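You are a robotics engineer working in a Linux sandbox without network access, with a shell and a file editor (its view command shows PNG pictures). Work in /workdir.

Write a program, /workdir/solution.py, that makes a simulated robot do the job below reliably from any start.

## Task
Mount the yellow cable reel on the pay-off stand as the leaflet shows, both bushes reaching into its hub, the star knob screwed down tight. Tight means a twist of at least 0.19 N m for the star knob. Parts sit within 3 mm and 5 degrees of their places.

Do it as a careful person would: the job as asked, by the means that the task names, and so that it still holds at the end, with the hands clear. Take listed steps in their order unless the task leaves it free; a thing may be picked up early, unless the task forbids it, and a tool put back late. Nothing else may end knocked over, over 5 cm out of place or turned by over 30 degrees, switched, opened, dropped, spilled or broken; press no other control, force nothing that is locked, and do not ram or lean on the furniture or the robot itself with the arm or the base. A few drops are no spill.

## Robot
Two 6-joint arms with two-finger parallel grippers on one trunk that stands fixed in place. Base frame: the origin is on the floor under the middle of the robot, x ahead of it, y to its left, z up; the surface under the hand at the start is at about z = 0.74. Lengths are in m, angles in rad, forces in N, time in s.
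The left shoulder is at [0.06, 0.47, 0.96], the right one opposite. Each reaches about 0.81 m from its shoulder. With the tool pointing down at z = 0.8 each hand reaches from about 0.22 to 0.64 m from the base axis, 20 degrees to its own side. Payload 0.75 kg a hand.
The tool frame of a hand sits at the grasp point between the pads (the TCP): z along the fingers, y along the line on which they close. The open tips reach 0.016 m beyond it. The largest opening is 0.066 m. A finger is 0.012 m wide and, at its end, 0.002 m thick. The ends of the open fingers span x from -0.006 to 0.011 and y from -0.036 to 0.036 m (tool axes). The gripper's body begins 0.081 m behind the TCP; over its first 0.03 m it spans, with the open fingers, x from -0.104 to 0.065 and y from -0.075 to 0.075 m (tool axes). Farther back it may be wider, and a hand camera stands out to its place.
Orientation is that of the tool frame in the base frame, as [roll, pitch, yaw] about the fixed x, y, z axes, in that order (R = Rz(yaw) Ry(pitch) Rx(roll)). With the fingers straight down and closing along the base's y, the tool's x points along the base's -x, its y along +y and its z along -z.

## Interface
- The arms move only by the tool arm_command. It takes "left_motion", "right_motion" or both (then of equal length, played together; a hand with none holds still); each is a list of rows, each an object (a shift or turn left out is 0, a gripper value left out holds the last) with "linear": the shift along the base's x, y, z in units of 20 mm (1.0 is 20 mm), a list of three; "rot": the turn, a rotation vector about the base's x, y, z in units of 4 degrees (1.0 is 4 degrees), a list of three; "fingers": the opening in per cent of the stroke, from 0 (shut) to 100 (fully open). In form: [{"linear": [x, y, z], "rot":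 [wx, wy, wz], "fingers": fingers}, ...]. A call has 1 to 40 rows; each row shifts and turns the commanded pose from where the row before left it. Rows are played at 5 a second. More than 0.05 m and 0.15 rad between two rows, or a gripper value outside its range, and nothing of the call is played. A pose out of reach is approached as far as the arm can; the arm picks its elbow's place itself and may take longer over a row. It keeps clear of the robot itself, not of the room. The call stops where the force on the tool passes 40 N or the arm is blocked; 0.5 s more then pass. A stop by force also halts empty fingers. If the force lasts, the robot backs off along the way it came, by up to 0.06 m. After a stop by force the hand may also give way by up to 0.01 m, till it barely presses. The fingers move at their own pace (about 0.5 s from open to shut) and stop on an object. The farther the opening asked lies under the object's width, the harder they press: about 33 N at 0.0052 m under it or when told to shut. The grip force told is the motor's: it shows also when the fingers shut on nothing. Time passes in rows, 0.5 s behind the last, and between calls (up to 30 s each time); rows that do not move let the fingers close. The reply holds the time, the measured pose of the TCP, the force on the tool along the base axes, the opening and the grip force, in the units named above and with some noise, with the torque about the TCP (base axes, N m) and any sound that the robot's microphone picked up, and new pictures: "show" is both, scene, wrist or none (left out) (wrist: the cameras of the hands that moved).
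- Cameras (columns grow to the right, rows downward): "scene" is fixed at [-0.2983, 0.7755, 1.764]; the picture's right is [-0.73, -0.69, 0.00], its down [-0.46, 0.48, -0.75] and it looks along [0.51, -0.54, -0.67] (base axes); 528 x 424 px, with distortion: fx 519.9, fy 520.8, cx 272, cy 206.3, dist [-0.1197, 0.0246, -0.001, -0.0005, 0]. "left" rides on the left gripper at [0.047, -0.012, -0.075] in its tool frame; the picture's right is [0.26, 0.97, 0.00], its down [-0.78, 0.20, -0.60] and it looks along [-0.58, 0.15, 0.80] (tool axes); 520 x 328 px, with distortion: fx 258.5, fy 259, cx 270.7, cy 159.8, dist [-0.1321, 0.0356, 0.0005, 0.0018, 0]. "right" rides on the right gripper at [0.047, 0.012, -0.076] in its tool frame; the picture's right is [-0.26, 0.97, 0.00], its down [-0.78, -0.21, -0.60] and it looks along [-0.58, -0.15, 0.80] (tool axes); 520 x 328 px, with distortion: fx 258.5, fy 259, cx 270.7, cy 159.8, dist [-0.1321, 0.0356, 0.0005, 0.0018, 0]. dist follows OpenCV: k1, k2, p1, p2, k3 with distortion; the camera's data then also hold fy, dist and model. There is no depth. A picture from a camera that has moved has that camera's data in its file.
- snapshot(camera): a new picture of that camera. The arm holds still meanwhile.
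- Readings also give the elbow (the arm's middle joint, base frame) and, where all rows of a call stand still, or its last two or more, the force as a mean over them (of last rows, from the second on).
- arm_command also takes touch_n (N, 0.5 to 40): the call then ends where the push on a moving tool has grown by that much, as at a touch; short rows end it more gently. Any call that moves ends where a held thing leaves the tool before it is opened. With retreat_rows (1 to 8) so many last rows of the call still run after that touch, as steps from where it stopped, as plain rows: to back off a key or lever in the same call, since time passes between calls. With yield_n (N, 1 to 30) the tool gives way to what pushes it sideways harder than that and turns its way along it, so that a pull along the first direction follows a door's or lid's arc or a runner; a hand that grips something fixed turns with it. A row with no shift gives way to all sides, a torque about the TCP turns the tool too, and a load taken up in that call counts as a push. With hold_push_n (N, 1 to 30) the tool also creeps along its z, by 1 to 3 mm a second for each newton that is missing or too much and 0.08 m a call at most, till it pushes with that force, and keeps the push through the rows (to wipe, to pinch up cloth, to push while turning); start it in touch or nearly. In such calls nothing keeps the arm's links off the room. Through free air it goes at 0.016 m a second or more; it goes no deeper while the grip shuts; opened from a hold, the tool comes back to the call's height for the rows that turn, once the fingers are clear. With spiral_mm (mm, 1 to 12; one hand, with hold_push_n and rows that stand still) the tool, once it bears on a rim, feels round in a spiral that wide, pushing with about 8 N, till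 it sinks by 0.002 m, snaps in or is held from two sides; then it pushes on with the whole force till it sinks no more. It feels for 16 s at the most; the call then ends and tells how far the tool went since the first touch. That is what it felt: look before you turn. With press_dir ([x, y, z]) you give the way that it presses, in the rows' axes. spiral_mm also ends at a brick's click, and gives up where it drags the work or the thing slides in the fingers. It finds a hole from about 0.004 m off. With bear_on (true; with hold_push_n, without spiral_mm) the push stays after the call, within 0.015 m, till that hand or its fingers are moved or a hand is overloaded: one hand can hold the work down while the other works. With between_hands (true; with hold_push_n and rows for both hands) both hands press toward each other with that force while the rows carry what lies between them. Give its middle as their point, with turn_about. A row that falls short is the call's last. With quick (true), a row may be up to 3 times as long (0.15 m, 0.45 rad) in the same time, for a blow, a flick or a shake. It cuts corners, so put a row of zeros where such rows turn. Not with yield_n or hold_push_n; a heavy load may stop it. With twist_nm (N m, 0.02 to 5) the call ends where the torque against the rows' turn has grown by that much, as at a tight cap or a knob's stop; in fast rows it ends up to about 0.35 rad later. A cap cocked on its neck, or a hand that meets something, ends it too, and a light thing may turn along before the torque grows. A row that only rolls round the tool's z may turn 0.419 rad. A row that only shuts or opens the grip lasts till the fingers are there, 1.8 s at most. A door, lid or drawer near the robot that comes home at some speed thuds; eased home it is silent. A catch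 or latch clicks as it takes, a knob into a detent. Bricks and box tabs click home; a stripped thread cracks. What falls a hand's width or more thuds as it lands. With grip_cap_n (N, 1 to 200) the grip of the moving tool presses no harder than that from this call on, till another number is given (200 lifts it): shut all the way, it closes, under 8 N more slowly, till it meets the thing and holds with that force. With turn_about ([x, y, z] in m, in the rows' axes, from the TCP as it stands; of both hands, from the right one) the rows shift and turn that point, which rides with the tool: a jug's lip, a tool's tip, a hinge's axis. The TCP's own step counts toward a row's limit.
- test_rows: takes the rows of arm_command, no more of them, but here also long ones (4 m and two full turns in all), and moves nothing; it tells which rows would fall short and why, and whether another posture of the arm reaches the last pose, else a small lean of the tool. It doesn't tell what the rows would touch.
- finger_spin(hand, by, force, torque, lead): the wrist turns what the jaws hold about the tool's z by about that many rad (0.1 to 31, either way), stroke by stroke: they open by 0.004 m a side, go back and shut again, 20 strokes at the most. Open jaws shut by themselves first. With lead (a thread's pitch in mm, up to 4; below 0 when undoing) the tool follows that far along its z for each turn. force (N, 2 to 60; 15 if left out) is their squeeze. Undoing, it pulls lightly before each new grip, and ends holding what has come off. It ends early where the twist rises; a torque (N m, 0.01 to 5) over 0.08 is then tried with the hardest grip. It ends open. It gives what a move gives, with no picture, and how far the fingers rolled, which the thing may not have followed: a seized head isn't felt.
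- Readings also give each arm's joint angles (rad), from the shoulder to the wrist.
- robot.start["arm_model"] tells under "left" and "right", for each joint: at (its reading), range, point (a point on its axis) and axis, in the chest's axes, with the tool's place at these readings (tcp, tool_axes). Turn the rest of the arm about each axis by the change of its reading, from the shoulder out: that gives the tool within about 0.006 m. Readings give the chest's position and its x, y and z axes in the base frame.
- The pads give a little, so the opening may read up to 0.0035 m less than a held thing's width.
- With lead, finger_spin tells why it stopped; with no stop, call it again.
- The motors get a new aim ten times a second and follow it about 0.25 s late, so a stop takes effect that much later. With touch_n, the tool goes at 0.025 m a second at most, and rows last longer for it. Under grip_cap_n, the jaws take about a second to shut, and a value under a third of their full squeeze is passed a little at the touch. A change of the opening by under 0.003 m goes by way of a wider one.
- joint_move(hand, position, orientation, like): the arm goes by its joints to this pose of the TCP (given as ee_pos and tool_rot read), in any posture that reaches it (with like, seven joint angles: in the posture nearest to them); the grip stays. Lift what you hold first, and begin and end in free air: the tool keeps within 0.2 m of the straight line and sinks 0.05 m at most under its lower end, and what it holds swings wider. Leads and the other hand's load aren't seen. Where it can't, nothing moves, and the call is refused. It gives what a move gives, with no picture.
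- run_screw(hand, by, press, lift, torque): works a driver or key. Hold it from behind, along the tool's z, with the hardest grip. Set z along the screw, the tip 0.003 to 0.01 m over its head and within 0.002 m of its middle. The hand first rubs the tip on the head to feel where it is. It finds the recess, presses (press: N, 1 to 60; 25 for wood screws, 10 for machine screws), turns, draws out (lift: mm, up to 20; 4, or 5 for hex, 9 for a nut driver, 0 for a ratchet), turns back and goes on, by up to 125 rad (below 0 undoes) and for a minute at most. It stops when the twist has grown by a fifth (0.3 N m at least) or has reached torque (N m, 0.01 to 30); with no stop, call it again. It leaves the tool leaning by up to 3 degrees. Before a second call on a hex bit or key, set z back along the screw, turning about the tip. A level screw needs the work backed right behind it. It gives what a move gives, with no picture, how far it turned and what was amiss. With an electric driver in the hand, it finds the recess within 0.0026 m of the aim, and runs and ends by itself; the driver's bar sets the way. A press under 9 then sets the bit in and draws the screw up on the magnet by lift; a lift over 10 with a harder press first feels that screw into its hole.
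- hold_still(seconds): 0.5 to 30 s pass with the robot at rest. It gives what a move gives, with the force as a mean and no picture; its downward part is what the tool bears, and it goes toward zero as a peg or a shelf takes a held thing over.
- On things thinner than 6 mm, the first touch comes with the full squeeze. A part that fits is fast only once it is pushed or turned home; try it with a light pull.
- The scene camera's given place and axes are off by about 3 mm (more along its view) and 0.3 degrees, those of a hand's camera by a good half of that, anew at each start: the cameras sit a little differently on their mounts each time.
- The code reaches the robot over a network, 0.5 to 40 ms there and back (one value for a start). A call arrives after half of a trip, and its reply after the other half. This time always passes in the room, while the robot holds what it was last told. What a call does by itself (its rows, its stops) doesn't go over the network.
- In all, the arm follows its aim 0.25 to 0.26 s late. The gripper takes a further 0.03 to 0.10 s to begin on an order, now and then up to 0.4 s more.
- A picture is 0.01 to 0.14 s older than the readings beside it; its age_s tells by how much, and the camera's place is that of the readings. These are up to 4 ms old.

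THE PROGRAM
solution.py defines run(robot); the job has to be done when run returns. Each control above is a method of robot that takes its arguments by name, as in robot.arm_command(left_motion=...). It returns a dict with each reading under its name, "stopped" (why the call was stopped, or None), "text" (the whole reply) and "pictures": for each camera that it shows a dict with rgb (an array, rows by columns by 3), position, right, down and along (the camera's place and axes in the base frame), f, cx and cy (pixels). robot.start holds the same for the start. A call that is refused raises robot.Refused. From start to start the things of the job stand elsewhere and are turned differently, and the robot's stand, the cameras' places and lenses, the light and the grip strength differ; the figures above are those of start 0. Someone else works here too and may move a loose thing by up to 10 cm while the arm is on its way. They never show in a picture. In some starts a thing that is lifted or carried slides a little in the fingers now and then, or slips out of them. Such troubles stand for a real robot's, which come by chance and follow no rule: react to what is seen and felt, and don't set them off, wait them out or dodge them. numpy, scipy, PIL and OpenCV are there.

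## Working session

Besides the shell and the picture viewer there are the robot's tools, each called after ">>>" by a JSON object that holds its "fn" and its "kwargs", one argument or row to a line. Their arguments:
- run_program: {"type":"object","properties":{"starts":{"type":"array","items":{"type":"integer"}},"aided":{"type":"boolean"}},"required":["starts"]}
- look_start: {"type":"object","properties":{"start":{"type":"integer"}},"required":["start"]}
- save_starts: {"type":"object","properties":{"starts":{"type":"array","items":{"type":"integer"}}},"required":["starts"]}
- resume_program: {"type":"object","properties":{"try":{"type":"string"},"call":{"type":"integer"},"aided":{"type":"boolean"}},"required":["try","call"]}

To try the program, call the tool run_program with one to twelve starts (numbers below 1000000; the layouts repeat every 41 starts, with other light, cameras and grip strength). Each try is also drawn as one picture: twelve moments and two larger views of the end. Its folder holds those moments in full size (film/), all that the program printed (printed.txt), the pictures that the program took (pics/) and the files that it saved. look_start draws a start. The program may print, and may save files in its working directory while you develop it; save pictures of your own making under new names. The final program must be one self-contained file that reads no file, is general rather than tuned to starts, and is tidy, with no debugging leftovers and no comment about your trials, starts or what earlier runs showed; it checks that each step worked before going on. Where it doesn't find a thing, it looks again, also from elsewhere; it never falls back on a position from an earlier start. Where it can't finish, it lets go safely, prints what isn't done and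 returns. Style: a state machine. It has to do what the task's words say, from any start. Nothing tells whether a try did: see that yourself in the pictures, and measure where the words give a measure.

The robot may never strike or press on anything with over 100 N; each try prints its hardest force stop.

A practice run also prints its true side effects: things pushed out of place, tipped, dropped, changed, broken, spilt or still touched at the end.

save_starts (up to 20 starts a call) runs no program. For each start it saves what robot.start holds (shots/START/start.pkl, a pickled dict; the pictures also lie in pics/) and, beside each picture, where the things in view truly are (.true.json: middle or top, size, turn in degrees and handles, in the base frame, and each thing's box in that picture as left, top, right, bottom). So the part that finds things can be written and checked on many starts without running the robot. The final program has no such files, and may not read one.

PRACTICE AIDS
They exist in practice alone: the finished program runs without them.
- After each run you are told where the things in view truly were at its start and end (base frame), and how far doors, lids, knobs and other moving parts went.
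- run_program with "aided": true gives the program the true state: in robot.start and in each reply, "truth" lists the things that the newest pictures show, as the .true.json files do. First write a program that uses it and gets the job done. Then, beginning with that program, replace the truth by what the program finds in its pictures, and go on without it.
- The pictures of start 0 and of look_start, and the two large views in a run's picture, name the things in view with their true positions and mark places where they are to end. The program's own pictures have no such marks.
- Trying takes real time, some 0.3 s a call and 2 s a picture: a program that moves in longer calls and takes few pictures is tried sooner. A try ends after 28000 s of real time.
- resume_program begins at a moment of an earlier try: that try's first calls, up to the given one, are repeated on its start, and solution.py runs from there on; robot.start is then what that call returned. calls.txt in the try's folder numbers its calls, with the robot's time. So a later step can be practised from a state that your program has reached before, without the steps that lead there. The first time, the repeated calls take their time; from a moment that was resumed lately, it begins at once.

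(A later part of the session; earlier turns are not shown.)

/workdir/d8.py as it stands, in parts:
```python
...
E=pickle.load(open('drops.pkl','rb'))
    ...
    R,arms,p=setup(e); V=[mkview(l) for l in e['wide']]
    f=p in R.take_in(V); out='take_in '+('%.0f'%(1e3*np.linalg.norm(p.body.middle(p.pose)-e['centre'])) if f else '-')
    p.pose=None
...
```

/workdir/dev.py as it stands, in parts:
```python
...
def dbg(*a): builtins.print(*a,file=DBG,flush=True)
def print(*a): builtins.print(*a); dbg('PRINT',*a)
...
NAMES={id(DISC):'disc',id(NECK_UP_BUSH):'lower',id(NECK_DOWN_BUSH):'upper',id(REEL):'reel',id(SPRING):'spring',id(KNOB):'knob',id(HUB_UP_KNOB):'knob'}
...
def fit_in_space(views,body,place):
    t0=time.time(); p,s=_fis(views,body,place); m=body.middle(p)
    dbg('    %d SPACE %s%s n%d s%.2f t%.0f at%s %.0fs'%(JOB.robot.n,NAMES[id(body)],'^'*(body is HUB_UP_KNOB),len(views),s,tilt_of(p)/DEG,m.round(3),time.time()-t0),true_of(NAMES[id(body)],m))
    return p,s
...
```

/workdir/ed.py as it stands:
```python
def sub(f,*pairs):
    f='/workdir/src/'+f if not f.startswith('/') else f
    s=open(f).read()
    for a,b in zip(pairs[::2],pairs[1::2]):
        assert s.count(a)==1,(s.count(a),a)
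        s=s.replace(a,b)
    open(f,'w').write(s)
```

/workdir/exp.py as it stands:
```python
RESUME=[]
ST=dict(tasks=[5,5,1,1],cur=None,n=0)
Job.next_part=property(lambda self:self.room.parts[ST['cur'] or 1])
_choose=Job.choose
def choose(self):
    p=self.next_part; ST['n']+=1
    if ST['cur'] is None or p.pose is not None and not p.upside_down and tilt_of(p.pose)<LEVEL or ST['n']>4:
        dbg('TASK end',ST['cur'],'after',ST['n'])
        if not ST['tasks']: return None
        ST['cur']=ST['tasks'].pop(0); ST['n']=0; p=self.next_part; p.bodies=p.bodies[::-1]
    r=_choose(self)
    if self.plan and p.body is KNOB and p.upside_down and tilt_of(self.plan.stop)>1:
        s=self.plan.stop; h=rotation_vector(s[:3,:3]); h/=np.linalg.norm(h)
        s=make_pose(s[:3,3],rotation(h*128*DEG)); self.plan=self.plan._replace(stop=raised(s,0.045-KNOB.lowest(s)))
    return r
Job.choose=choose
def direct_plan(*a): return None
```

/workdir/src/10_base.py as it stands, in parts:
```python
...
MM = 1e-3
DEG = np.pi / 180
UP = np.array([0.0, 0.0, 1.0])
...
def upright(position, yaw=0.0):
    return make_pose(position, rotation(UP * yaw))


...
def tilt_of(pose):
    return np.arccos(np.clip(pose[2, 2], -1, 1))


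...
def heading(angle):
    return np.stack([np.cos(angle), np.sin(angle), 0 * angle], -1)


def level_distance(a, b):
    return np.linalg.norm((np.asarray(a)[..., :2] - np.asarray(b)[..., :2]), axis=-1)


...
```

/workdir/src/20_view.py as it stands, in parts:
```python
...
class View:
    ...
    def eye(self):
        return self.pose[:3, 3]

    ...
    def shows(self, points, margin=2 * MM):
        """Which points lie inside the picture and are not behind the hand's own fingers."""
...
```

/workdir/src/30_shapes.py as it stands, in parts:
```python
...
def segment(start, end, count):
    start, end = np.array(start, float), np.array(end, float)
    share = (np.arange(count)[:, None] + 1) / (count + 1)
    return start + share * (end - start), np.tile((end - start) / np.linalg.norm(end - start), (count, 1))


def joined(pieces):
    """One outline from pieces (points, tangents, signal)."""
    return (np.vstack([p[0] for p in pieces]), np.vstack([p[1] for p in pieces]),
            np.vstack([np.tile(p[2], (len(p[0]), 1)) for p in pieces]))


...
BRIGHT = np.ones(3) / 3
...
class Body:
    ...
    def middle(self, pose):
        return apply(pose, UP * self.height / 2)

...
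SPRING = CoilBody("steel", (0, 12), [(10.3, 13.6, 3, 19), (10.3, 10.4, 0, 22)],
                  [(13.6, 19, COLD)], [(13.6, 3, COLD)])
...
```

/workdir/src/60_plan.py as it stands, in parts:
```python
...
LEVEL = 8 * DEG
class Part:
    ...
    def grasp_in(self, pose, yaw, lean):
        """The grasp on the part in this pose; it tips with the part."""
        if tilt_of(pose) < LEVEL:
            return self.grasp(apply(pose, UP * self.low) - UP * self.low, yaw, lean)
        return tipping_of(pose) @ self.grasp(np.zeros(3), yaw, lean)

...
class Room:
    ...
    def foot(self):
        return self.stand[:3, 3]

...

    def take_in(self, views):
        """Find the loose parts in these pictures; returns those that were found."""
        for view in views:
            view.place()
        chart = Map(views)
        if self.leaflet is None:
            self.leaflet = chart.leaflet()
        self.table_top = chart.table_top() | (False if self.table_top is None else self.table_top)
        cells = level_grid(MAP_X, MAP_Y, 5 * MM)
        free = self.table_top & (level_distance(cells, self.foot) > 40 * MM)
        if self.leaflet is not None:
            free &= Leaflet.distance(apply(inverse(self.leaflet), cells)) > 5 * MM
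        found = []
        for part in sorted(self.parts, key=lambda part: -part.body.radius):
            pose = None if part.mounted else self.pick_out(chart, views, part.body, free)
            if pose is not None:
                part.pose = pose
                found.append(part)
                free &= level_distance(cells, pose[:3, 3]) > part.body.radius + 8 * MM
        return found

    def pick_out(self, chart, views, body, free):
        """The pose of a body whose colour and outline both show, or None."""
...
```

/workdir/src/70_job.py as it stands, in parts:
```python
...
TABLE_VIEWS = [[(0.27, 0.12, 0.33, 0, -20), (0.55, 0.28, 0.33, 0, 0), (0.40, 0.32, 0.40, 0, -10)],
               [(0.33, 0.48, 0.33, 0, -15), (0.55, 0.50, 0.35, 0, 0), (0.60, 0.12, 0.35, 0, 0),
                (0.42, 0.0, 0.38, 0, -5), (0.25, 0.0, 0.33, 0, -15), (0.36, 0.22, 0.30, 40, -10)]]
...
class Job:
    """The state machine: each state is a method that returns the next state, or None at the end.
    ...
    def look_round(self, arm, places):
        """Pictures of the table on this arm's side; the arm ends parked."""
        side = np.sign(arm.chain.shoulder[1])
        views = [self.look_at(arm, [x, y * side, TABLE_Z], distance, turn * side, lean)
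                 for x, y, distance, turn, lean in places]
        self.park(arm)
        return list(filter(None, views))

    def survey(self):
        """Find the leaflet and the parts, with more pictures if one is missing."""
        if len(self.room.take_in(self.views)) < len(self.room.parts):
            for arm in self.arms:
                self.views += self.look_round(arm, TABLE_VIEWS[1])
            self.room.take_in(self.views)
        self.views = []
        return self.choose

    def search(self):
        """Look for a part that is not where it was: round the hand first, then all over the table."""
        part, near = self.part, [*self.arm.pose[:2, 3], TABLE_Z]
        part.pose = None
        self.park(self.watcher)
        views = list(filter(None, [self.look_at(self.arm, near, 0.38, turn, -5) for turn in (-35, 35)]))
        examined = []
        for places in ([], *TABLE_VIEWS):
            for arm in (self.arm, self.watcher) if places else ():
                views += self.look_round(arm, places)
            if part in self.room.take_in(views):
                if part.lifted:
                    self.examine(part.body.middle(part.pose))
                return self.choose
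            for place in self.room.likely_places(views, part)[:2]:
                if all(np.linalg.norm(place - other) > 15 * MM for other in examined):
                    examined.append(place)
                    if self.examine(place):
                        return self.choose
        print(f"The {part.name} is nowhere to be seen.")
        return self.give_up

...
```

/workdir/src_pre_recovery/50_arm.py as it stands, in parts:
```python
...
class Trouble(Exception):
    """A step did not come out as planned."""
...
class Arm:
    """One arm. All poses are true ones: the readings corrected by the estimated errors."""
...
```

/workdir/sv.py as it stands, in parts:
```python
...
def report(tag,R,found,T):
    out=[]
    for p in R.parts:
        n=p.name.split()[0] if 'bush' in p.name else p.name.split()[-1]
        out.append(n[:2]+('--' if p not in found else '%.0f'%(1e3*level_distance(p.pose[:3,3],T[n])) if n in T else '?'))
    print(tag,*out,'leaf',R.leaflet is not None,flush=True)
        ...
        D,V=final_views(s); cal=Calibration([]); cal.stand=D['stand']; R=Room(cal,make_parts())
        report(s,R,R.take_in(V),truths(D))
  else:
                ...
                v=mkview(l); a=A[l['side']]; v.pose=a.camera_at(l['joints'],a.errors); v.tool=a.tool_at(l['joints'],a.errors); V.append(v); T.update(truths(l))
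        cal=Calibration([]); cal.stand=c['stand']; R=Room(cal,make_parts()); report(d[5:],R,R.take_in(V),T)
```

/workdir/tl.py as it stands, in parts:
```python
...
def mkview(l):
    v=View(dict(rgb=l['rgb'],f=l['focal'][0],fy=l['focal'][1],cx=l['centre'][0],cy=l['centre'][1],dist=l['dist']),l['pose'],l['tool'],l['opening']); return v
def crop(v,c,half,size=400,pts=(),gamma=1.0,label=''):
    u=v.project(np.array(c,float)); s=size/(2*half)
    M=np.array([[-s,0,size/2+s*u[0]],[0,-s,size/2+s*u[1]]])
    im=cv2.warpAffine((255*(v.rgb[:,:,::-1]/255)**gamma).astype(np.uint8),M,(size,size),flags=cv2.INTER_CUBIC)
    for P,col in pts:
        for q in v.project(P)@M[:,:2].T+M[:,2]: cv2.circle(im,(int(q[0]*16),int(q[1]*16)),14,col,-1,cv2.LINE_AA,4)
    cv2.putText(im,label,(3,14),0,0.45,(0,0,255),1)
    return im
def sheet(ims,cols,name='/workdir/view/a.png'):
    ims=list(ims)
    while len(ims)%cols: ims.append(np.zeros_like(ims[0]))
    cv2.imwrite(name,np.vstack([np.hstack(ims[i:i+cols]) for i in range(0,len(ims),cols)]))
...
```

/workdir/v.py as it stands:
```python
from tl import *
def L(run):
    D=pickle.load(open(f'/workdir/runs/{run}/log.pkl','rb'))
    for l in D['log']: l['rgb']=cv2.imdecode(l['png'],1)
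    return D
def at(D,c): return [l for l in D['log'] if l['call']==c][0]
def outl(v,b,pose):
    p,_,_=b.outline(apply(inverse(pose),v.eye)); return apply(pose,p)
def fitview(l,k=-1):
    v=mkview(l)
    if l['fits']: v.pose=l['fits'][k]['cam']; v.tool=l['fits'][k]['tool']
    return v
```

```bash
cd /workdir; export MALLOC_TRIM_THRESHOLD_=1000000000 MALLOC_MMAP_THRESHOLD_=1000000000; cat > /tmp/e.py <<'E'
from ed import sub
sub('60_plan.py','''    def take_in(self, views):
        """Find the loose parts in these pictures; returns those that were found."""
''','''    def take_in(self, views, sought):
        """Find those of the sought parts that stand level in these pictures; returns them."""
''','''        found = []
        for part in sorted(self.parts, key=lambda part: -part.body.radius):
            pose = None if part.mounted else self.pick_out(chart, views, part.body, free)
            if pose is not None:
                part.pose = pose
                found.append(part)
                free &= level_distance(cells, pose[:3, 3]) > part.body.radius + 8 * MM
        return found
''','''        found, loose = [], [part for part in self.parts if not part.mounted]
        for part in sorted(loose, key=lambda part: (part in sought, -part.body.radius)):
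            pose = self.pick_out(chart, views, part.body, free) if part in sought else part.pose
            if pose is not None:
                part.pose = pose
                found += [part] * (part in sought)
                free &= level_distance(cells, pose[:3, 3]) > part.body.radius + 8 * MM
        return found
''')
sub('70_job.py','''        if len(self.room.take_in(self.views)) < len(self.room.parts):
            for arm in self.arms:
                self.views += self.look_round(arm, TABLE_VIEWS[1])
            self.room.take_in(self.views)
''','''        parts = self.room.parts
        if len(self.room.take_in(self.views, parts)) < len(parts):
            for arm in self.arms:
                self.views += self.look_round(arm, TABLE_VIEWS[1])
            self.room.take_in(self.views, parts)
''','''            if part in self.room.take_in(views):
''','''            if part in self.room.take_in(views, self.room.parts if places else [part]):
''')
sub('/workdir/sv.py','report(s,R,R.take_in(V),','report(s,R,R.take_in(V,R.parts),','report(d[5:],R,R.take_in(V),T)','report(d[5:],R,R.take_in(V,R.parts),T)')
sub('/workdir/d8.py','R.take_in(V)','R.take_in(V,[p])')
E
python /tmp/e.py; cat > /tmp/t.py <<'E'
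from d8 import *
ims=[]
for k in (22,7,2,39,45,60):
    e=E[k]; ls=(e['close'][:3]+e['wide'])[:5] if e['close'] else e['wide']+[l for l in e['later'] if mkview(l).shows(e['centre'])][:3]
    for l in ls:
        v=mkview(l); ims.append(crop(v,e['centre'],0.03*258/np.linalg.norm(v.eye-e['centre']),170,label='%d d%.2f'%(k,np.linalg.norm(v.eye-e['centre']))))
    while len(ims)%5: ims.append(ims[0]*0)
sheet(ims,5)
E
python /tmp/t.py
```

```text
(no output)
```

View /workdir/view/a.png

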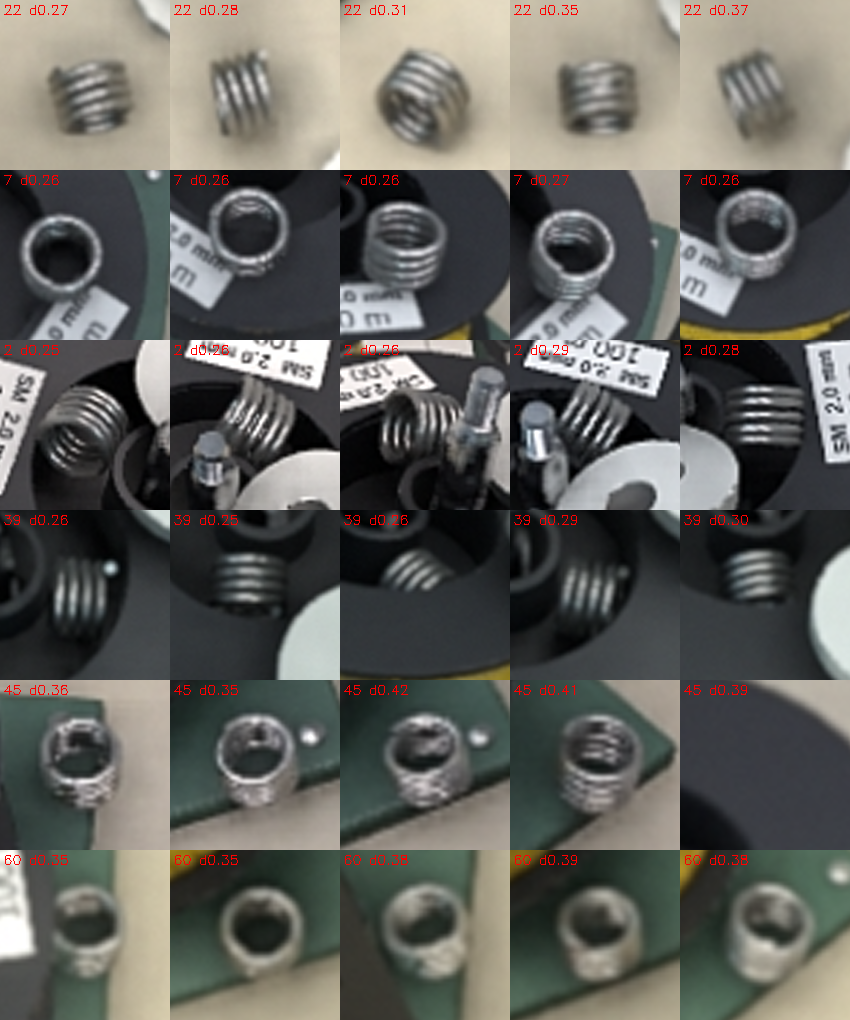

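```bash
cd /workdir; export MALLOC_TRIM_THRESHOLD_=1000000000 MALLOC_MMAP_THRESHOLD_=1000000000; cat > /tmp/t.py <<'E'
from d8 import *
class Coil2(Body):
    roughness=1.2*MM
    def __init__(s,sig,contrast,inner):
        s.sig,s.contrast=sig,contrast
        super().__init__("steel",(0,12),[(10.3,13.6,2,20),(10.3,10.4,0,22)],[(13.4,20,sig)]+inner,[(13.4,2,sig)])
    def outline(self, eye):
        side = heading(np.arctan2(eye[1], eye[0]) + np.pi / 2) * self.radius
        low, high = UP * 2 * MM, UP * (self.height - 2 * MM)
        flanks = [(*segment(side + low, side + high, 5), self.sig), (*segment(high - side, low - side, 5), self.sig)]
        pieces = [super().outline(eye)] + [joined(flanks)] * int(np.linalg.norm(eye[:2]) > 0.4 * eye[2])
        return tuple(np.vstack(column) for column in zip(*pieces))
B=dict(cold=SPRING,dark=Coil2(-BRIGHT,0.05,[]),bright=Coil2(BRIGHT,0.05,[]),bright_in=Coil2(BRIGHT,0.05,[(10.3,21,-BRIGHT)]))
rng=np.random.default_rng(1)
for k,e in enumerate(E):
    if e['n']!='spring' or k in(13,14,15,39): continue
    ls=e['close'][:3] or (e['wide']+[l for l in e['later'] if mkview(l).shows(e['centre'])])[:3]
    V=[mkview(l) for l in ls]; g=e['centre']+rng.uniform(-.008,.008,3); out=[]
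    for n,b in B.items():
        p,s=fit_in_space(V,b,g); out.append('%s s%.2f t%2.0f d%s'%(n,s,tilt_of(p)/DEG,((b.middle(p)-e['centre'])*1e3).round(0).astype(int)))
    print(k,'z%.0f t%d'%((e['centre'][2]-.74)*1e3,e['tilt']),' | '.join(out),flush=True)
E
timeout 550 python /tmp/t.py
```

```text
2 z105 t69 cold s0.38 t59 d[-20   8 -15] | dark s0.44 t66 d[ 3 16 -3] | bright s0.48 t33 d[-1  3  1] | bright_in s0.49 t75 d[-2  4 -9]
6 z11 t0 cold s0.80 t 9 d[8 2 0] | dark s0.62 t12 d[ 8  4 -1] | bright s0.28 t23 d[ 25 -20  -4] | bright_in s0.66 t16 d[10  2  1]
7 z116 t0 cold s0.29 t30 d[ -3  14 -30] | dark s0.39 t20 d[12 16 24] | bright s0.83 t 6 d[ 8  3 -1] | bright_in s0.87 t 7 d[ 9  3 -1]
12 z11 t0 cold s0.83 t 5 d[-1  4  2] | dark s0.68 t34 d[  3   6 -11] | bright s0.16 t77 d[12 12 18] | bright_in s0.52 t18 d[2 2 3]
22 z13 t90 cold s0.45 t25 d[-5 -5  0] | dark s0.53 t64 d[-2 -2 -6] | bright s0.10 t77 d[ 4 26  9] | bright_in s0.26 t32 d[ -5  -4 -18]
43 z11 t0 cold s0.82 t 4 d[1 1 1] | dark s0.69 t10 d[ 2  1 -2] | bright s0.20 t84 d[6 0 3] | bright_in s0.56 t22 d[2 5 1]
44 z11 t0 cold s0.62 t 3 d[1 1 0] | dark s0.60 t14 d[ 2  1 -5] | bright s0.31 t46 d[-19   8 -23] | bright_in s0.63 t31 d[ 3  7 -4]
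45 z23 t0 cold s0.44 t58 d[-26   8 -13] | dark s0.53 t82 d[ 28   7 -23] | bright s0.77 t 7 d[ 2  3 -2] | bright_in s0.80 t 8 d[ 2  3 -2]
59 z11 t0 cold s0.87 t 3 d[ 2  0 -2] | dark s0.56 t35 d[  5   5 -20] | bright s0.17 t24 d[ 24  23 -26] | bright_in s0.45 t21 d[ 0  3 -3]
60 z23 t0 cold s0.42 t15 d[-26   1 -11] | dark s0.42 t37 d[-6  0 -2] | bright s0.69 t16 d[ 3  2 -2] | bright_in s0.77 t13 d[ 3  2 -3]
```

```bash
cd /workdir; cat > /tmp/e.py <<'E'
from ed import sub
sub('60_plan.py','''        if tilt_of(pose) < LEVEL:
            pose = upright(body.middle''','''        if tilt_of(pose) < (3 * LEVEL if body is SPRING else LEVEL):
            pose = upright(body.middle''')
E
python /tmp/e.py
cat > exp_drop2.py <<'E'
RESUME=[]
import random
ST=dict(k=None)
_cmd2=Arm.command
def command2(self,rows,**o):
    if ST['k'] is not None and self is JOB.arm:
        if len(rows)>ST['k']:
            k=ST['k']; ST['k']=None
            rows=[dict(r) for r in rows[:k+1]]; rows[k]['fingers']=100
            _cmd2(self,rows+[{}]*3,**o); self.aim=self.joints; raise Trouble('TEST DROP')
        ST['k']-=len(rows)
    _cmd2(self,rows,**o)
Arm.command=command2
_carry=Job.carry
def carry(self):
    n=NAMES[id(self.part.body)]
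    if 'rnd' not in ST:
        ST['rnd']=r=random.Random(int(self.room.foot[0]*1e7)); ST['todo']={'upper','knob',r.choice(['disc','lower','reel','lower','disc'])}
    if n in ST['todo']:
        ST['todo'].remove(n); ST['k']=ST['rnd'].randint(4,12)
    r=_carry(self); ST['k']=None
    return r
Job.carry=carry
E
cp exp_drop2.py exp.py; sh build.sh
```

```text
(no output)
```

>>> {"fn": "run_program", "kwargs": {
  "starts": [123,124,127,129,130,132,134,139],
  "aided": true
}}

```text
start 123: the program ran to its end; ended at 860 s after 437 calls; force stops 0; side effects: none; picture: runs/044_start123/film.png
truly, at the start (base frame, m): cork brake disc middle [0.433, -0.043, 0.744], turned 145.0 degrees; flanged bush middle [0.446, -0.203, 0.752], turned -19.0 degrees; yellow cable reel middle [0.462, 0.325, 0.773], turned -90.0 degrees; flanged bush middle [0.331, -0.103, 0.752], turned -106.0 degrees; brake spring middle [0.261, 0.135, 0.751], turned -63.0 degrees; star knob middle [0.528, -0.14, 0.752], turned -21.0 degrees
truly, at the end (base frame, m): yellow cable reel middle [0.397, 0.12, 0.812], turned -116.0 degrees; flanged bush middle [0.397, 0.12, 0.843], turned -99.0 degrees; brake spring middle [0.397, 0.119, 0.866], turned -104.0 degrees; star knob middle [0.397, 0.12, 0.89], turned 45.0 degrees; orbit crank middle [0.377, -0.765, 0.753], turned -90.0 degrees
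The cork disc is mounted.
Trouble: TEST DROP.
The lower bush is mounted.
The reel is mounted.
Trouble: the upper bush is not where it was.
Trouble: TEST DROP.
The upper bush is mounted.
The spring is mounted.
Trouble: TEST DROP.
The star knob is turned down with a twist of 0.74 N m.
The reel is mounted and the star knob is tight.

start 124: the program ran to its end; ended at 1154 s after 571 calls; force stops 0; side effects: none; picture: runs/044_start124/film.png
truly, at the start (base frame, m): cork brake disc middle [0.256, 0.037, 0.744], turned 36.0 degrees; flanged bush middle [0.284, -0.071, 0.752], turned 36.0 degrees; yellow cable reel middle [0.486, 0.261, 0.773], turned 86.0 degrees; flanged bush middle [0.404, -0.152, 0.752], turned -67.0 degrees; brake spring middle [0.468, -0.253, 0.751], turned 113.0 degrees; star knob middle [0.363, -0.069, 0.752], turned 82.0 degrees
truly, at the end (base frame, m): yellow cable reel middle [0.397, 0.07, 0.812], turned 61.0 degrees; flanged bush middle [0.397, 0.07, 0.843], turned -37.0 degrees; brake spring middle [0.397, 0.07, 0.866], turned 115.0 degrees; star knob middle [0.397, 0.07, 0.89], turned -155.0 degrees; orbit crank middle [0.377, -0.815, 0.753], turned -90.0 degrees
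Trouble: the cork disc is not where it was.
The cork disc is mounted.
Trouble: TEST DROP.
The lower bush is mounted.
The reel is mounted.
Trouble: TEST DROP.
The upper bush is mounted.
The spring is mounted.
Trouble: TEST DROP.
Trouble: the star knob is not in the fingers.
Trouble: the star knob is not in the fingers.
Trouble: the star knob is not in the fingers.
Trouble: the star knob is not in the fingers.
Trouble: the star knob is not in the fingers.
Trouble: the star knob is not in the fingers.
The star knob is turned down with a twist of 0.81 N m.
The reel is mounted and the star knob is tight.

start 127: the program ran to its end; ended at 917 s after 460 calls; force stops 3, the hardest at 57 N; side effects: none; picture: runs/044_start127/film.png
truly, at the start (base frame, m): cork brake disc middle [0.249, -0.061, 0.744], turned -160.0 degrees; flanged bush middle [0.495, -0.279, 0.752], turned -124.0 degrees; yellow cable reel middle [0.384, 0.272, 0.773], turned 107.0 degrees; flanged bush middle [0.363, -0.171, 0.752], turned -90.0 degrees; brake spring middle [0.281, -0.242, 0.751], turned -5.0 degrees; star knob middle [0.507, -0.124, 0.752], turned 133.0 degrees
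truly, at the end (base frame, m): yellow cable reel middle [0.398, 0.019, 0.812], turned 96.0 degrees; flanged bush middle [0.397, 0.02, 0.843], turned -53.0 degrees; brake spring middle [0.397, 0.02, 0.866], turned -53.0 degrees; star knob middle [0.397, 0.02, 0.89], turned 142.0 degrees
Trouble: the cork disc is not where it was.
Trouble: the cork disc is not in the fingers.
The cork disc is stuck above its seat.
Trouble: the left arm was stopped: stopped in row 3 (left hand): the force on the tool passed its limit at 44 N (the readings are from after the stop); the commanded pose is now the measured one.
Trouble: the left arm was stopped: stopped in row 3 (left hand): the force on the tool passed its limit at 55 N (the readings are from after the stop); the commanded pose is now the measured one.
Trouble: the left arm was stopped: stopped in row 3 (left hand): the force on the tool passed its limit at 57 N (the readings are from after the stop); the commanded pose is now the measured one.
Trouble: the left arm was stopped: stopped in row 4 (left hand): the held thing left the tool; the commanded pose is now the measured one.
Trouble: the left arm was stopped: stopped in row 6 (left hand): the arm was blocked (hand on something outside); the commanded pose is now the measured one.
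The cork disc is mounted.
Trouble: TEST DROP.
The lower bush is mounted.
The reel is mounted.
Trouble: TEST DROP.
The upper bush is mounted.
The spring is mounted.
Trouble: TEST DROP.
The star knob is not on the spindle.
Trouble: the star knob is not where it was.
The star knob is turned down with a twist of 0.82 N m.
The reel is mounted and the star knob is tight.

start 129: the program ran to its end; ended at 1075 s after 584 calls; force stops 0; side effects: none; picture: runs/044_start129/film.png
truly, at the start (base frame, m): cork brake disc middle [0.362, -0.332, 0.744], turned -23.0 degrees; flanged bush middle [0.626, -0.288, 0.752], turned 55.0 degrees; yellow cable reel middle [0.46, 0.375, 0.773], turned 65.0 degrees; flanged bush middle [0.365, -0.124, 0.752], turned -112.0 degrees; brake spring middle [0.535, -0.243, 0.751], turned -130.0 degrees; star knob middle [0.604, -0.074, 0.752], turned -120.0 degrees
truly, at the end (base frame, m): yellow cable reel middle [0.498, 0.07, 0.812], turned 1.0 degrees; flanged bush middle [0.497, 0.07, 0.843], turned -31.0 degrees; brake spring middle [0.497, 0.07, 0.866], turned -71.0 degrees; star knob middle [0.497, 0.07, 0.89], turned -27.0 degrees
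The cork disc is mounted.
The lower bush is mounted.
Trouble: TEST DROP.
The reel is mounted.
Trouble: TEST DROP.
The upper bush is not on the spindle.
The upper bush is stuck above its seat.
The upper bush is mounted.
The spring is mounted.
Trouble: TEST DROP.
The star knob is turned down with a twist of 0.61 N m.
The reel is mounted and the star knob is tight.

start 130: the program ran to its end; ended at 744 s after 374 calls; force stops 0; side effects: none; picture: runs/044_start130/film.png
truly, at the start (base frame, m): cork brake disc middle [0.426, -0.304, 0.744], turned -7.0 degrees; flanged bush middle [0.239, -0.066, 0.752], turned 25.0 degrees; yellow cable reel middle [0.337, 0.27, 0.773], turned -120.0 degrees; flanged bush middle [0.326, -0.147, 0.752], turned -82.0 degrees; brake spring middle [0.387, -0.084, 0.751], turned -141.0 degrees; star knob middle [0.451, -0.11, 0.752], turned -169.0 degrees
truly, at the end (base frame, m): yellow cable reel middle [0.396, 0.07, 0.812], turned -134.0 degrees; flanged bush middle [0.397, 0.07, 0.843], turned -114.0 degrees; brake spring middle [0.396, 0.07, 0.866], turned -103.0 degrees; star knob middle [0.397, 0.07, 0.89], turned 163.0 degrees; orbit crank middle [0.377, -0.815, 0.753], turned -90.0 degrees
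Trouble: TEST DROP.
The cork disc is mounted.
The lower bush is mounted.
The reel is mounted.
Trouble: TEST DROP.
The upper bush is mounted.
The spring is mounted.
Trouble: TEST DROP.
The star knob is turned down with a twist of 0.65 N m.
The reel is mounted and the star knob is tight.

start 132: the program ran to its end; ended at 224 s after 125 calls; force stops 1, the hardest at 40 N; side effects: none; picture: runs/044_start132/film.png
truly, at the start (base frame, m): cork brake disc middle [0.548, -0.226, 0.744], turned -106.0 degrees; flanged bush middle [0.428, -0.016, 0.752], turned 75.0 degrees; yellow cable reel middle [0.302, 0.323, 0.773], turned -90.0 degrees; flanged bush middle [0.329, -0.019, 0.752], turned -54.0 degrees; brake spring middle [0.519, -0.085, 0.751], turned -67.0 degrees; star knob middle [0.526, 0.124, 0.752], turned -124.0 degrees
truly, at the end (base frame, m): cork brake disc middle [0.232, -0.068, 0.768], turned 38.0 degrees; flanged bush middle [0.428, -0.016, 0.752], turned 75.0 degrees; yellow cable reel middle [0.302, 0.323, 0.773], turned -90.0 degrees; flanged bush middle [0.329, -0.019, 0.752], turned -54.0 degrees; brake spring middle [0.519, -0.085, 0.751], turned -67.0 degrees; star knob middle [0.526, 0.124, 0.752], turned -124.0 degrees; orbit crank middle [0.377, -0.765, 0.753], turned -90.0 degrees
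Trouble: the cork disc is not in the fingers.
The cork disc is nowhere to be seen.
Not done: cork disc, lower bush, reel, upper bush, spring, star knob.

start 134: the program ran to its end; ended at 1785 s after 920 calls; force stops 0; side effects: none; picture: runs/044_start134/film.png
truly, at the start (base frame, m): cork brake disc middle [0.327, -0.221, 0.744], turned 18.0 degrees; flanged bush middle [0.265, -0.052, 0.752], turned -13.0 degrees; yellow cable reel middle [0.357, 0.252, 0.773], turned -76.0 degrees; flanged bush middle [0.373, -0.112, 0.752], turned -90.0 degrees; brake spring middle [0.441, -0.131, 0.751], turned -76.0 degrees; star knob middle [0.266, -0.343, 0.752], turned 49.0 degrees; pay-off leaflet middle [0.69, 0.145, 0.873], turned -91.0 degrees
truly, at the end (base frame, m): yellow cable reel middle [0.397, 0.07, 0.812], turned -90.0 degrees; brake spring middle [0.441, -0.131, 0.751], turned -76.0 degrees; star knob middle [0.266, -0.343, 0.752], turned 49.0 degrees; orbit crank middle [0.377, -0.815, 0.753], turned -90.0 degrees
Trouble: the cork disc is not in the fingers.
The cork disc is mounted.
Trouble: TEST DROP.
The lower bush is mounted.
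The reel is mounted.
Trouble: TEST DROP.
Trouble: no hand can take the upper bush where it lies.
Trouble: no hand can take the upper bush where it lies.
Trouble: no hand can take the upper bush where it lies.
Trouble: no hand can take the upper bush where it lies.
Trouble: no hand can take the upper bush where it lies.
Trouble: no hand can take the upper bush where it lies.
Trouble: no hand can take the upper bush where it lies.
Trouble: no hand can take the upper bush where it lies.
Trouble: no hand can take the upper bush where it lies.
Trouble: no hand can take the upper bush where it lies.
Trouble: no hand can take the upper bush where it lies.
Trouble: no hand can take the upper bush where it lies.
Not done: upper bush, spring, star knob.

start 139: the program ran to its end; ended at 901 s after 464 calls; force stops 0; side effects: none; picture: runs/044_start139/film.png
truly, at the start (base frame, m): cork brake disc middle [0.318, -0.091, 0.744], turned 145.0 degrees; flanged bush middle [0.364, -0.21, 0.752], turned 118.0 degrees; yellow cable reel middle [0.503, 0.22, 0.773], turned 104.0 degrees; flanged bush middle [0.562, -0.182, 0.752], turned -67.0 degrees; brake spring middle [0.42, -0.375, 0.751], turned 136.0 degrees; star knob middle [0.508, -0.278, 0.752], turned -96.0 degrees
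truly, at the end (base frame, m): yellow cable reel middle [0.446, -0.08, 0.812], turned 38.0 degrees; flanged bush middle [0.447, -0.08, 0.843], turned -51.0 degrees; brake spring middle [0.448, -0.08, 0.866], turned 166.0 degrees; star knob middle [0.447, -0.08, 0.89], turned -90.0 degrees
The cork disc is mounted.
The lower bush is mounted.
Trouble: TEST DROP.
The reel is mounted.
Trouble: TEST DROP.
The upper bush is not on the spindle.
The upper bush is stuck above its seat.
The upper bush is mounted.
The spring is mounted.
Trouble: TEST DROP.
The star knob is turned down with a twist of 0.67 N m.
The reel is mounted and the star knob is tight.
```

```bash
cd /workdir; cat > sh_.sh <<'E'
# sh sh_.sh run from to
grep -v "^   \[[0-9]*\] {" runs/$1/dbg.txt | awk -v a=$2 -v b=$3 '{ if (match($0,/^ *(\[stop )?[0-9]+/)) { s=substr($0,RSTART,RLENGTH); gsub(/[^0-9]/,"",s); n=s+0 } if (n>=a && n<=b) print }' | sed 's/stopped in row/row/; s/the force on the tool passed its limit at//; s/(the readings.*//; s/; the commanded pose.*//' | cut -c1-185
E
echo 132; sh sh_.sh 044_start132 30 125; echo 134; sh sh_.sh 044_start134 30 80; echo 127; sh sh_.sh 044_start127 30 135
```

```text
132
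40 t60 SURVEY
    stand [0.3981 0.1214 0.74  ] [array([-0.1,  0. ,  0.4, -0.1, -0.8, -3. ]), array([-1. , -0.6,  0.5,  3.1, -0.8, -0.8])] [array([ 0.548, -0.225]), array([ 0.429, -0.015]), array([0.3
40 t60 CHOOSE
    plan cork disc right lean 5 turn 0 cost 2.5 at [ 0.548 -0.225  0.74 ] stop (array([ 0.25 , -0.055,  0.74 ]), 0, 90)
40 t60 APPROACH
    43 approach disc s0.99 n103 d[-0.1  0.2  0.2] r[ 0. -0. -0.] at[ 151.7 -345.8    0.2] tilt0.0 true [0.548, -0.226, 0.744] t0 y-106.0
43 t78 PICK
    46 grip w52.8 F [-2.7 -1.5  6.5]
    48 look_in_hand disc s0.91 n81 d[ 1.6 -0.8 -0.3] r[ 0.5 -0.8 -0. ] at[ 153.5 -346.    25.7] tilt1.0 true [0.549, -0.226, 0.771] t0 y-107.0
48 t85 PUT_DOWN
    52 look_in_hand disc s0.89 n79 d[ 0.1 -0.2  0.5] r[-0.2 -1.4  0. ] at[-151.6 -181.6   29.3] tilt1.2 true [0.246, -0.061, 0.776] t0 y22.0
56 t100 CHOOSE
    plan cork disc left lean 10 turn -70 cost 5.2 at [ 0.251 -0.052  0.74 ] stop None
56 t100 APPROACH
    60 approach disc s0.96 n101 d[-0.4 -0.5 -1.2] r[-0.1  0.  -0. ] at[-147.7 -174.7   -1.2] tilt0.1 true [0.25, -0.053, 0.744] t0 y22.0
60 t114 PICK
   [stop 67] row 1 (left hand):  40 N 
    67 grip w28.0 F [-0.2 -0.7 -1.3]
PRINT Trouble: the cork disc is not in the fingers.
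67 t122 RECOVER
70 t126 SEARCH
    83 SPACE disc n3 s0.47 t84 at[ 0.232 -0.067  0.75 ] 4s true [0.232, -0.068, 0.768] t90 y38.0
PRINT The cork disc is nowhere to be seen.
123 t215 GIVE_UP
PRINT Not done: cork disc, lower bush, reel, upper bush, spring, star knob.
end t224 [('disc', [0.232, -0.068, 0.768], 90), ('bush', [0.428, -0.016, 0.752], 0), ('reel', [0.302, 0.323, 0.773], 0), ('bush', [0.329, -0.019, 0.752], 180), ('spring', [0.519, -0.085
134
39 t58 SURVEY
    stand [0.3988 0.0744 0.74  ] [array([-0.2,  0.2, -0.1, -0.7,  0.4, -3.8]), array([-1.1, -0.2, -0.4,  4.6, -0.8, -0.6])] [array([ 0.33 , -0.216]), array([ 0.268, -0.049]), array([0.3
39 t58 CHOOSE
    plan cork disc right lean 35 turn 50 cost 6.7 at [ 0.33  -0.216  0.74 ] stop None
39 t58 APPROACH
    42 approach disc s0.98 n106 d[ 0.1  0.8 -0.4] r[-0.1 -0.  -0. ] at[ -67.5 -291.8   -0.4] tilt0.1 true [0.327, -0.221, 0.744] t0 y18.0
42 t72 PICK
    49 grip w53.1 F [-0.2 -0.1  2. ]
    51 look_in_hand disc s0.87 n81 d[ 2.2 -0.8  1.7] r[-0.6 -0.1  0. ] at[ -66.8 -293.6   31.7] tilt1.0 true [0.328, -0.223, 0.776] t0 y18.0
51 t82 CARRY
    54 look_in_hand disc s0.89 n82 d[-0.  -0.1 -0.1] r[ 0.   0.1 -0. ] at[  0.5  -0.2 167.2] tilt1.7 true [0.396, 0.069, 0.913] t1 y-17.0
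55 t88 THREAD
    59 watch stand s0.76 n91 d[-1.7  2.4  2.1] r[ 0.1 -0.1 -0. ] at[ 0.6 -1.2 -0.8] tilt0.1 
    59 centre disc s0.92 n46 d[-0.7 -1.2  2.1] r[ 1.6 -0.4 -0. ] at[ -0.1  -1.1 160. ] tilt1.6 true [0.397, 0.07, 0.905] t1 y-17.0
    60 held at [  1.1   2.9 147. ] F [1.  1.4 3. ] off [-0.7 -1.2  2.1]
   [stop 61] row 5 (right hand): it sank and bears again, or is held from two sides
    61 held at [  2.8   2.5 129.6] F [-3.  -4.2  3.4] off [-0.7 -1.2  2.1]
    65 held at [  0.4  -0.  125.6] F [ -7.2 -10.7  12.8] off [-3.5 -3.8  2.1]
   [stop 66] row 5 (right hand): it sank and bears again, or is held from two sides
    66 held at [  0.2  -0.3 122.4] F [-4.  -7.   3.6] off [-3.5 -3.8  2.1]
    67 held at [ 3.1  2.9 39.5] F [-2.7 -5.5  5.5] off [-3.7 -3.5  2.1]
PRINT Trouble: the cork disc is not in the fingers.
67 t121 RECOVER
70 t125 CHECK
    73 watch stand s0.75 n91 d[-1.9  2.8  2.4] r[ 0.1 -0.  -0. ] at[ 0.4 -1.2 -0.9] tilt0.1 
    73 find_on_spindle disc s0.88 n97 d[ 0.2  0.1 -0.9] r[-0.3 -0.2 -0. ] at[ 0.2  0.1 19.1] tilt0.3 true [0.397, 0.07, 0.764] t0 y-21.0
PRINT The cork disc is mounted.
73 t131 CHOOSE
    plan lower bush left lean 5 turn 0 cost 2.8 at [ 0.268 -0.049  0.74 ] stop None
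73 t131 APPROACH
    77 approach lower s0.86 n134 d[ 0.6 -0.7 -2.8] r[ 0.1 -0.  -0. ] at[-130.5 -122.9   -2.8] tilt0.1 true [0.265, -0.052, 0.752] t0 y-13.0
77 t138 PICK
127
39 t58 SURVEY
    stand [0.3936 0.0179 0.74  ] [array([ 0.2,  0.3, -0.1,  1.5, -0.6, -1.2]), array([-0.7, -0.3,  0.4,  2.2,  0.6, -1. ])] [array([ 0.245, -0.062]), array([ 0.49 , -0.281]), array([0.3
39 t58 CHOOSE
    plan cork disc left lean 15 turn -70 cost 5.8 at [ 0.245 -0.062  0.74 ] stop None
39 t58 APPROACH
    42 approach disc s0.13 n14 d[-0.2 -0.9  0.2] r[-0.  0.  0.] at[-166.9 -105.4    0.2] tilt0.0 true [0.234, -0.113, 0.744] t0 y-162.0
    42 approach disc s0.15 n16 d[-1.1 -3.7 -1.2] r[ 1.2 -0.3 -0. ] at[-168.  -109.1   -1.1] tilt1.2 true [0.234, -0.113, 0.744] t0 y-162.0
    42 approach disc s0.07 n7 d[ 2.6  3.1 -2.2] r[ 0.2 -0.1 -0. ] at[-145.8  -77.1   -2.2] tilt0.2 true [0.234, -0.113, 0.744] t0 y-162.0
PRINT Trouble: the cork disc is not where it was.
42 t74 RECOVER
45 t78 SEARCH
49 t84 CHOOSE
    plan cork disc right lean 20 turn 100 cost 6.5 at [ 0.229 -0.113  0.74 ] stop None
49 t84 APPROACH
    53 approach disc s0.96 n103 d[-1.5  0.7 -2.1] r[-0.1 -0.1 -0. ] at[-163.8 -133.7   -2.1] tilt0.1 true [0.234, -0.113, 0.744] t0 y-162.0
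53 t98 PICK
    58 grip w54.4 F [ 3.   5.  10.9]
    60 look_in_hand disc s0.85 n79 d[0.2 0.1 1. ] r[-0.5  0.6 -0. ] at[-165.3 -138.1   26.6] tilt1.2 true [0.233, -0.117, 0.773] t0 y-161.0
60 t106 CARRY
    63 look_in_hand disc s0.82 n75 d[-0.4 -0.4  0.1] r[-0.2  0.1 -0. ] at[ -0.2  -1.9 169.6] tilt2.7 true [0.396, 0.017, 0.916] t3 y89.0
64 t114 THREAD
    66 watch stand s0.97 n118 d[-1.6  2.8  2.3] r[-0.   0.1 -0. ] at[ 0.6 -1.   0.1] tilt0.1 
    66 centre disc s0.94 n47 d[-0.9 -1.4  1.9] r[-0.1  0.6 -0. ] at[ -1.5  -1.8 158. ] tilt0.8 true [0.396, 0.018, 0.903] t1 y90.0
    71 watch stand s0.96 n114 d[-1.7  2.6  2.3] r[-0.   0.1 -0. ] at[ 0.4 -1.2  0.4] tilt0.1 
    71 centre disc s0.95 n47 d[-0.  -0.1 -0.5] r[0.5 0.5 0. ] at[ -0.4   0.3 155.6] tilt1.0 true [0.397, 0.02, 0.9] t0 y89.0
    72 held at [  0.1  -0.9 138.8] F [-3.2 -5.1  0. ] off [-0.9 -1.5  1.4]
    76 held at [  1.2   1.9 128.6] F [-0.9 -2.8  8.1] off [-0.9 -1.5  1.4]
   [stop 77] row 5 (right hand): it sank and bears again, or is held from two sides
    77 held at [  1.    1.2 124.6] F [-3.2 -4.5 -4.2] off [-0.9 -1.5  1.4]
    78 held at [ 4.2  3.6 69.6] F [ 1.9  1.1 12.3] off [-1.9 -2.7  1.4]
PRINT Trouble: the cork disc is not in the fingers.
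78 t140 RECOVER
81 t145 CHECK
    85 watch stand s0.96 n119 d[-1.8  3.   2.5] r[ 0.   0.1 -0. ] at[ 0.5 -0.6 -0.2] tilt0.1 
    85 find_on_spindle disc s0.57 n63 d[-0.4  0.3 -5.7] r[3.5 2.2 0. ] at[-0.4  0.3 14.3] tilt4.1 true [0.398, 0.021, 0.871] t19 y89.0
    85 find_on_spindle disc s0.47 n51 d[0.3 0.  2.1] r[-2.2  4.1 -0. ] at[  0.3   0.  122.1] tilt4.6 true [0.398, 0.021, 0.871] t19 y89.0
    85 find_on_spindle disc s0.47 n52 d[ 0.4  0.4 -0.2] r[-4.5  1.9  0. ] at[  0.4   0.4 123.8] tilt4.9 true [0.398, 0.021, 0.871] t19 y89.0
    85 find_on_spindle disc s0.43 n47 d[1.  0.8 0.9] r[-4.5 -0.4  0. ] at[  1.    0.8 128.9] tilt4.5 true [0.398, 0.021, 0.871] t19 y89.0
    85 find_on_spindle disc s0.44 n49 d[ 0.8  0.7 -2.4] r[-4.4  0.9  0. ] at[  0.8   0.7 129.6] tilt4.5 true [0.398, 0.021, 0.871] t19 y89.0
    85 find_on_spindle disc s0.40 n44 d[ 0.3  0.4 -3.9] r[ 1.   3.4 -0. ] at[  0.3   0.4 132.1] tilt3.6 true [0.398, 0.021, 0.871] t19 y89.0
PRINT The cork disc is stuck above its seat.
85 t151 CHOOSE
    plan cork disc left lean 40 turn 20 cost 14.5 at [0.393 0.018 0.754] stop (array([0.505, 0.545, 0.74 ]), 0, -50)
85 t151 APPROACH
    89 approach disc s0.44 n47 d[-0.4  0.4  0.6] r[-0.1 -0.   0. ] at[-7.8  5.1 15. ] tilt4.0 true [0.398, 0.021, 0.871] t19 y89.0
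    89 approach disc s0.59 n64 d[ 1.  -0.7 -0.1] r[-2.8 -0.8  0.1] at[-6.7  4.5 14.9] tilt1.5 true [0.398, 0.021, 0.871] t19 y89.0
    89 approach disc s0.45 n49 d[ 1.8 -0.4 -2.7] r[-0.5  2.8  0.2] at[ 1.4 -0.2 11.6] tilt5.8 true [0.398, 0.021, 0.871] t19 y89.0
89 t163 CHOOSE
    plan cork disc left lean 40 turn 20 cost 13.3 at [0.387 0.022 0.755] stop (array([0.505, 0.545, 0.74 ]), 0, -50)
89 t163 APPROACH
    93 approach disc s0.64 n69 d[ 0.5 -0.4 -0. ] r[-0.1  0.   0. ] at[-7.3  4.6 14.8] tilt1.5 true [0.398, 0.021, 0.871] t19 y89.0
    93 approach disc s0.63 n68 d[ 0.1 -0.1 -0.1] r[-0.1 -0.1  0. ] at[-7.2  4.5 14.7] tilt1.3 true [0.398, 0.021, 0.871] t19 y89.0
    93 approach disc s0.63 n68 d[-0.4  0.  -0.1] r[-0.2 -0.1  0. ] at[-7.2  4.5 14.7] tilt1.3 true [0.398, 0.021, 0.871] t19 y89.0
93 t173 PICK
    100 grip w58.8 F [-6.5  8.3  8. ]
   [stop 101] row 3 (left hand):  44 N 
PRINT Trouble: the left arm was stopped: row 3 (left hand):  44 N 
101 t182 RECOVER
102 t183 PUT_DOWN
   [stop 103] row 3 (left hand):  55 N 
PRINT Trouble: the left arm was stopped: row 3 (left hand):  55 N 
103 t184 RECOVER
104 t185 PUT_DOWN
   [stop 105] row 3 (left hand):  57 N 
PRINT Trouble: the left arm was stopped: row 3 (left hand):  57 N 
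105 t186 RECOVER
106 t187 PUT_DOWN
   [stop 107] row 4 (left hand): the held thing left the tool
PRINT Trouble: the left arm was stopped: row 4 (left hand): the held thing left the tool
107 t189 RECOVER
   [stop 110] row 6 (left hand): the arm was blocked (hand on something outside)
PRINT Trouble: the left arm was stopped: row 6 (left hand): the arm was blocked (hand on something outside)
110 t193 RECOVER
113 t196 CHECK
    117 watch stand s0.96 n117 d[-1.9 -3.4  2.7] r[-0.   0.  -0.1] at[ 0.8 -0.3 -0.9] tilt0.0 
    117 find_on_spindle disc s0.89 n98 d[ 0.3 -0.1 -1. ] r[0.  0.1 0. ] at[ 0.3 -0.1 19. ] tilt0.1 true [0.397, 0.02, 0.764] t0 y102.0
PRINT The cork disc is mounted.
117 t204 CHOOSE
    plan lower bush right lean 25 turn -20 cost 5.0 at [ 0.49  -0.281  0.74 ] stop None
117 t204 APPROACH
    121 approach lower s0.83 n128 d[-0.6 -0.1  0.7] r[ 0.2 -0.1  0. ] at[  97.9 -298.5    0.7] tilt0.2 true [0.495, -0.279, 0.752] t0 y-124.0
121 t210 PICK
    126 grip w27.7 F [-3.1 -1.4  7.2]
    128 look_in_hand lower s0.70 n85 d[ 0.   0.7 -0. ] r[0.3 1.8 0. ] at[  99.5 -296.4   29.2] tilt1.9 true [0.496, -0.276, 0.78] t0 y-126.0
128 t217 CARRY
PRINT Trouble: TEST DROP.
130 t222 RECOVER
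133 t224 SEARCH
```

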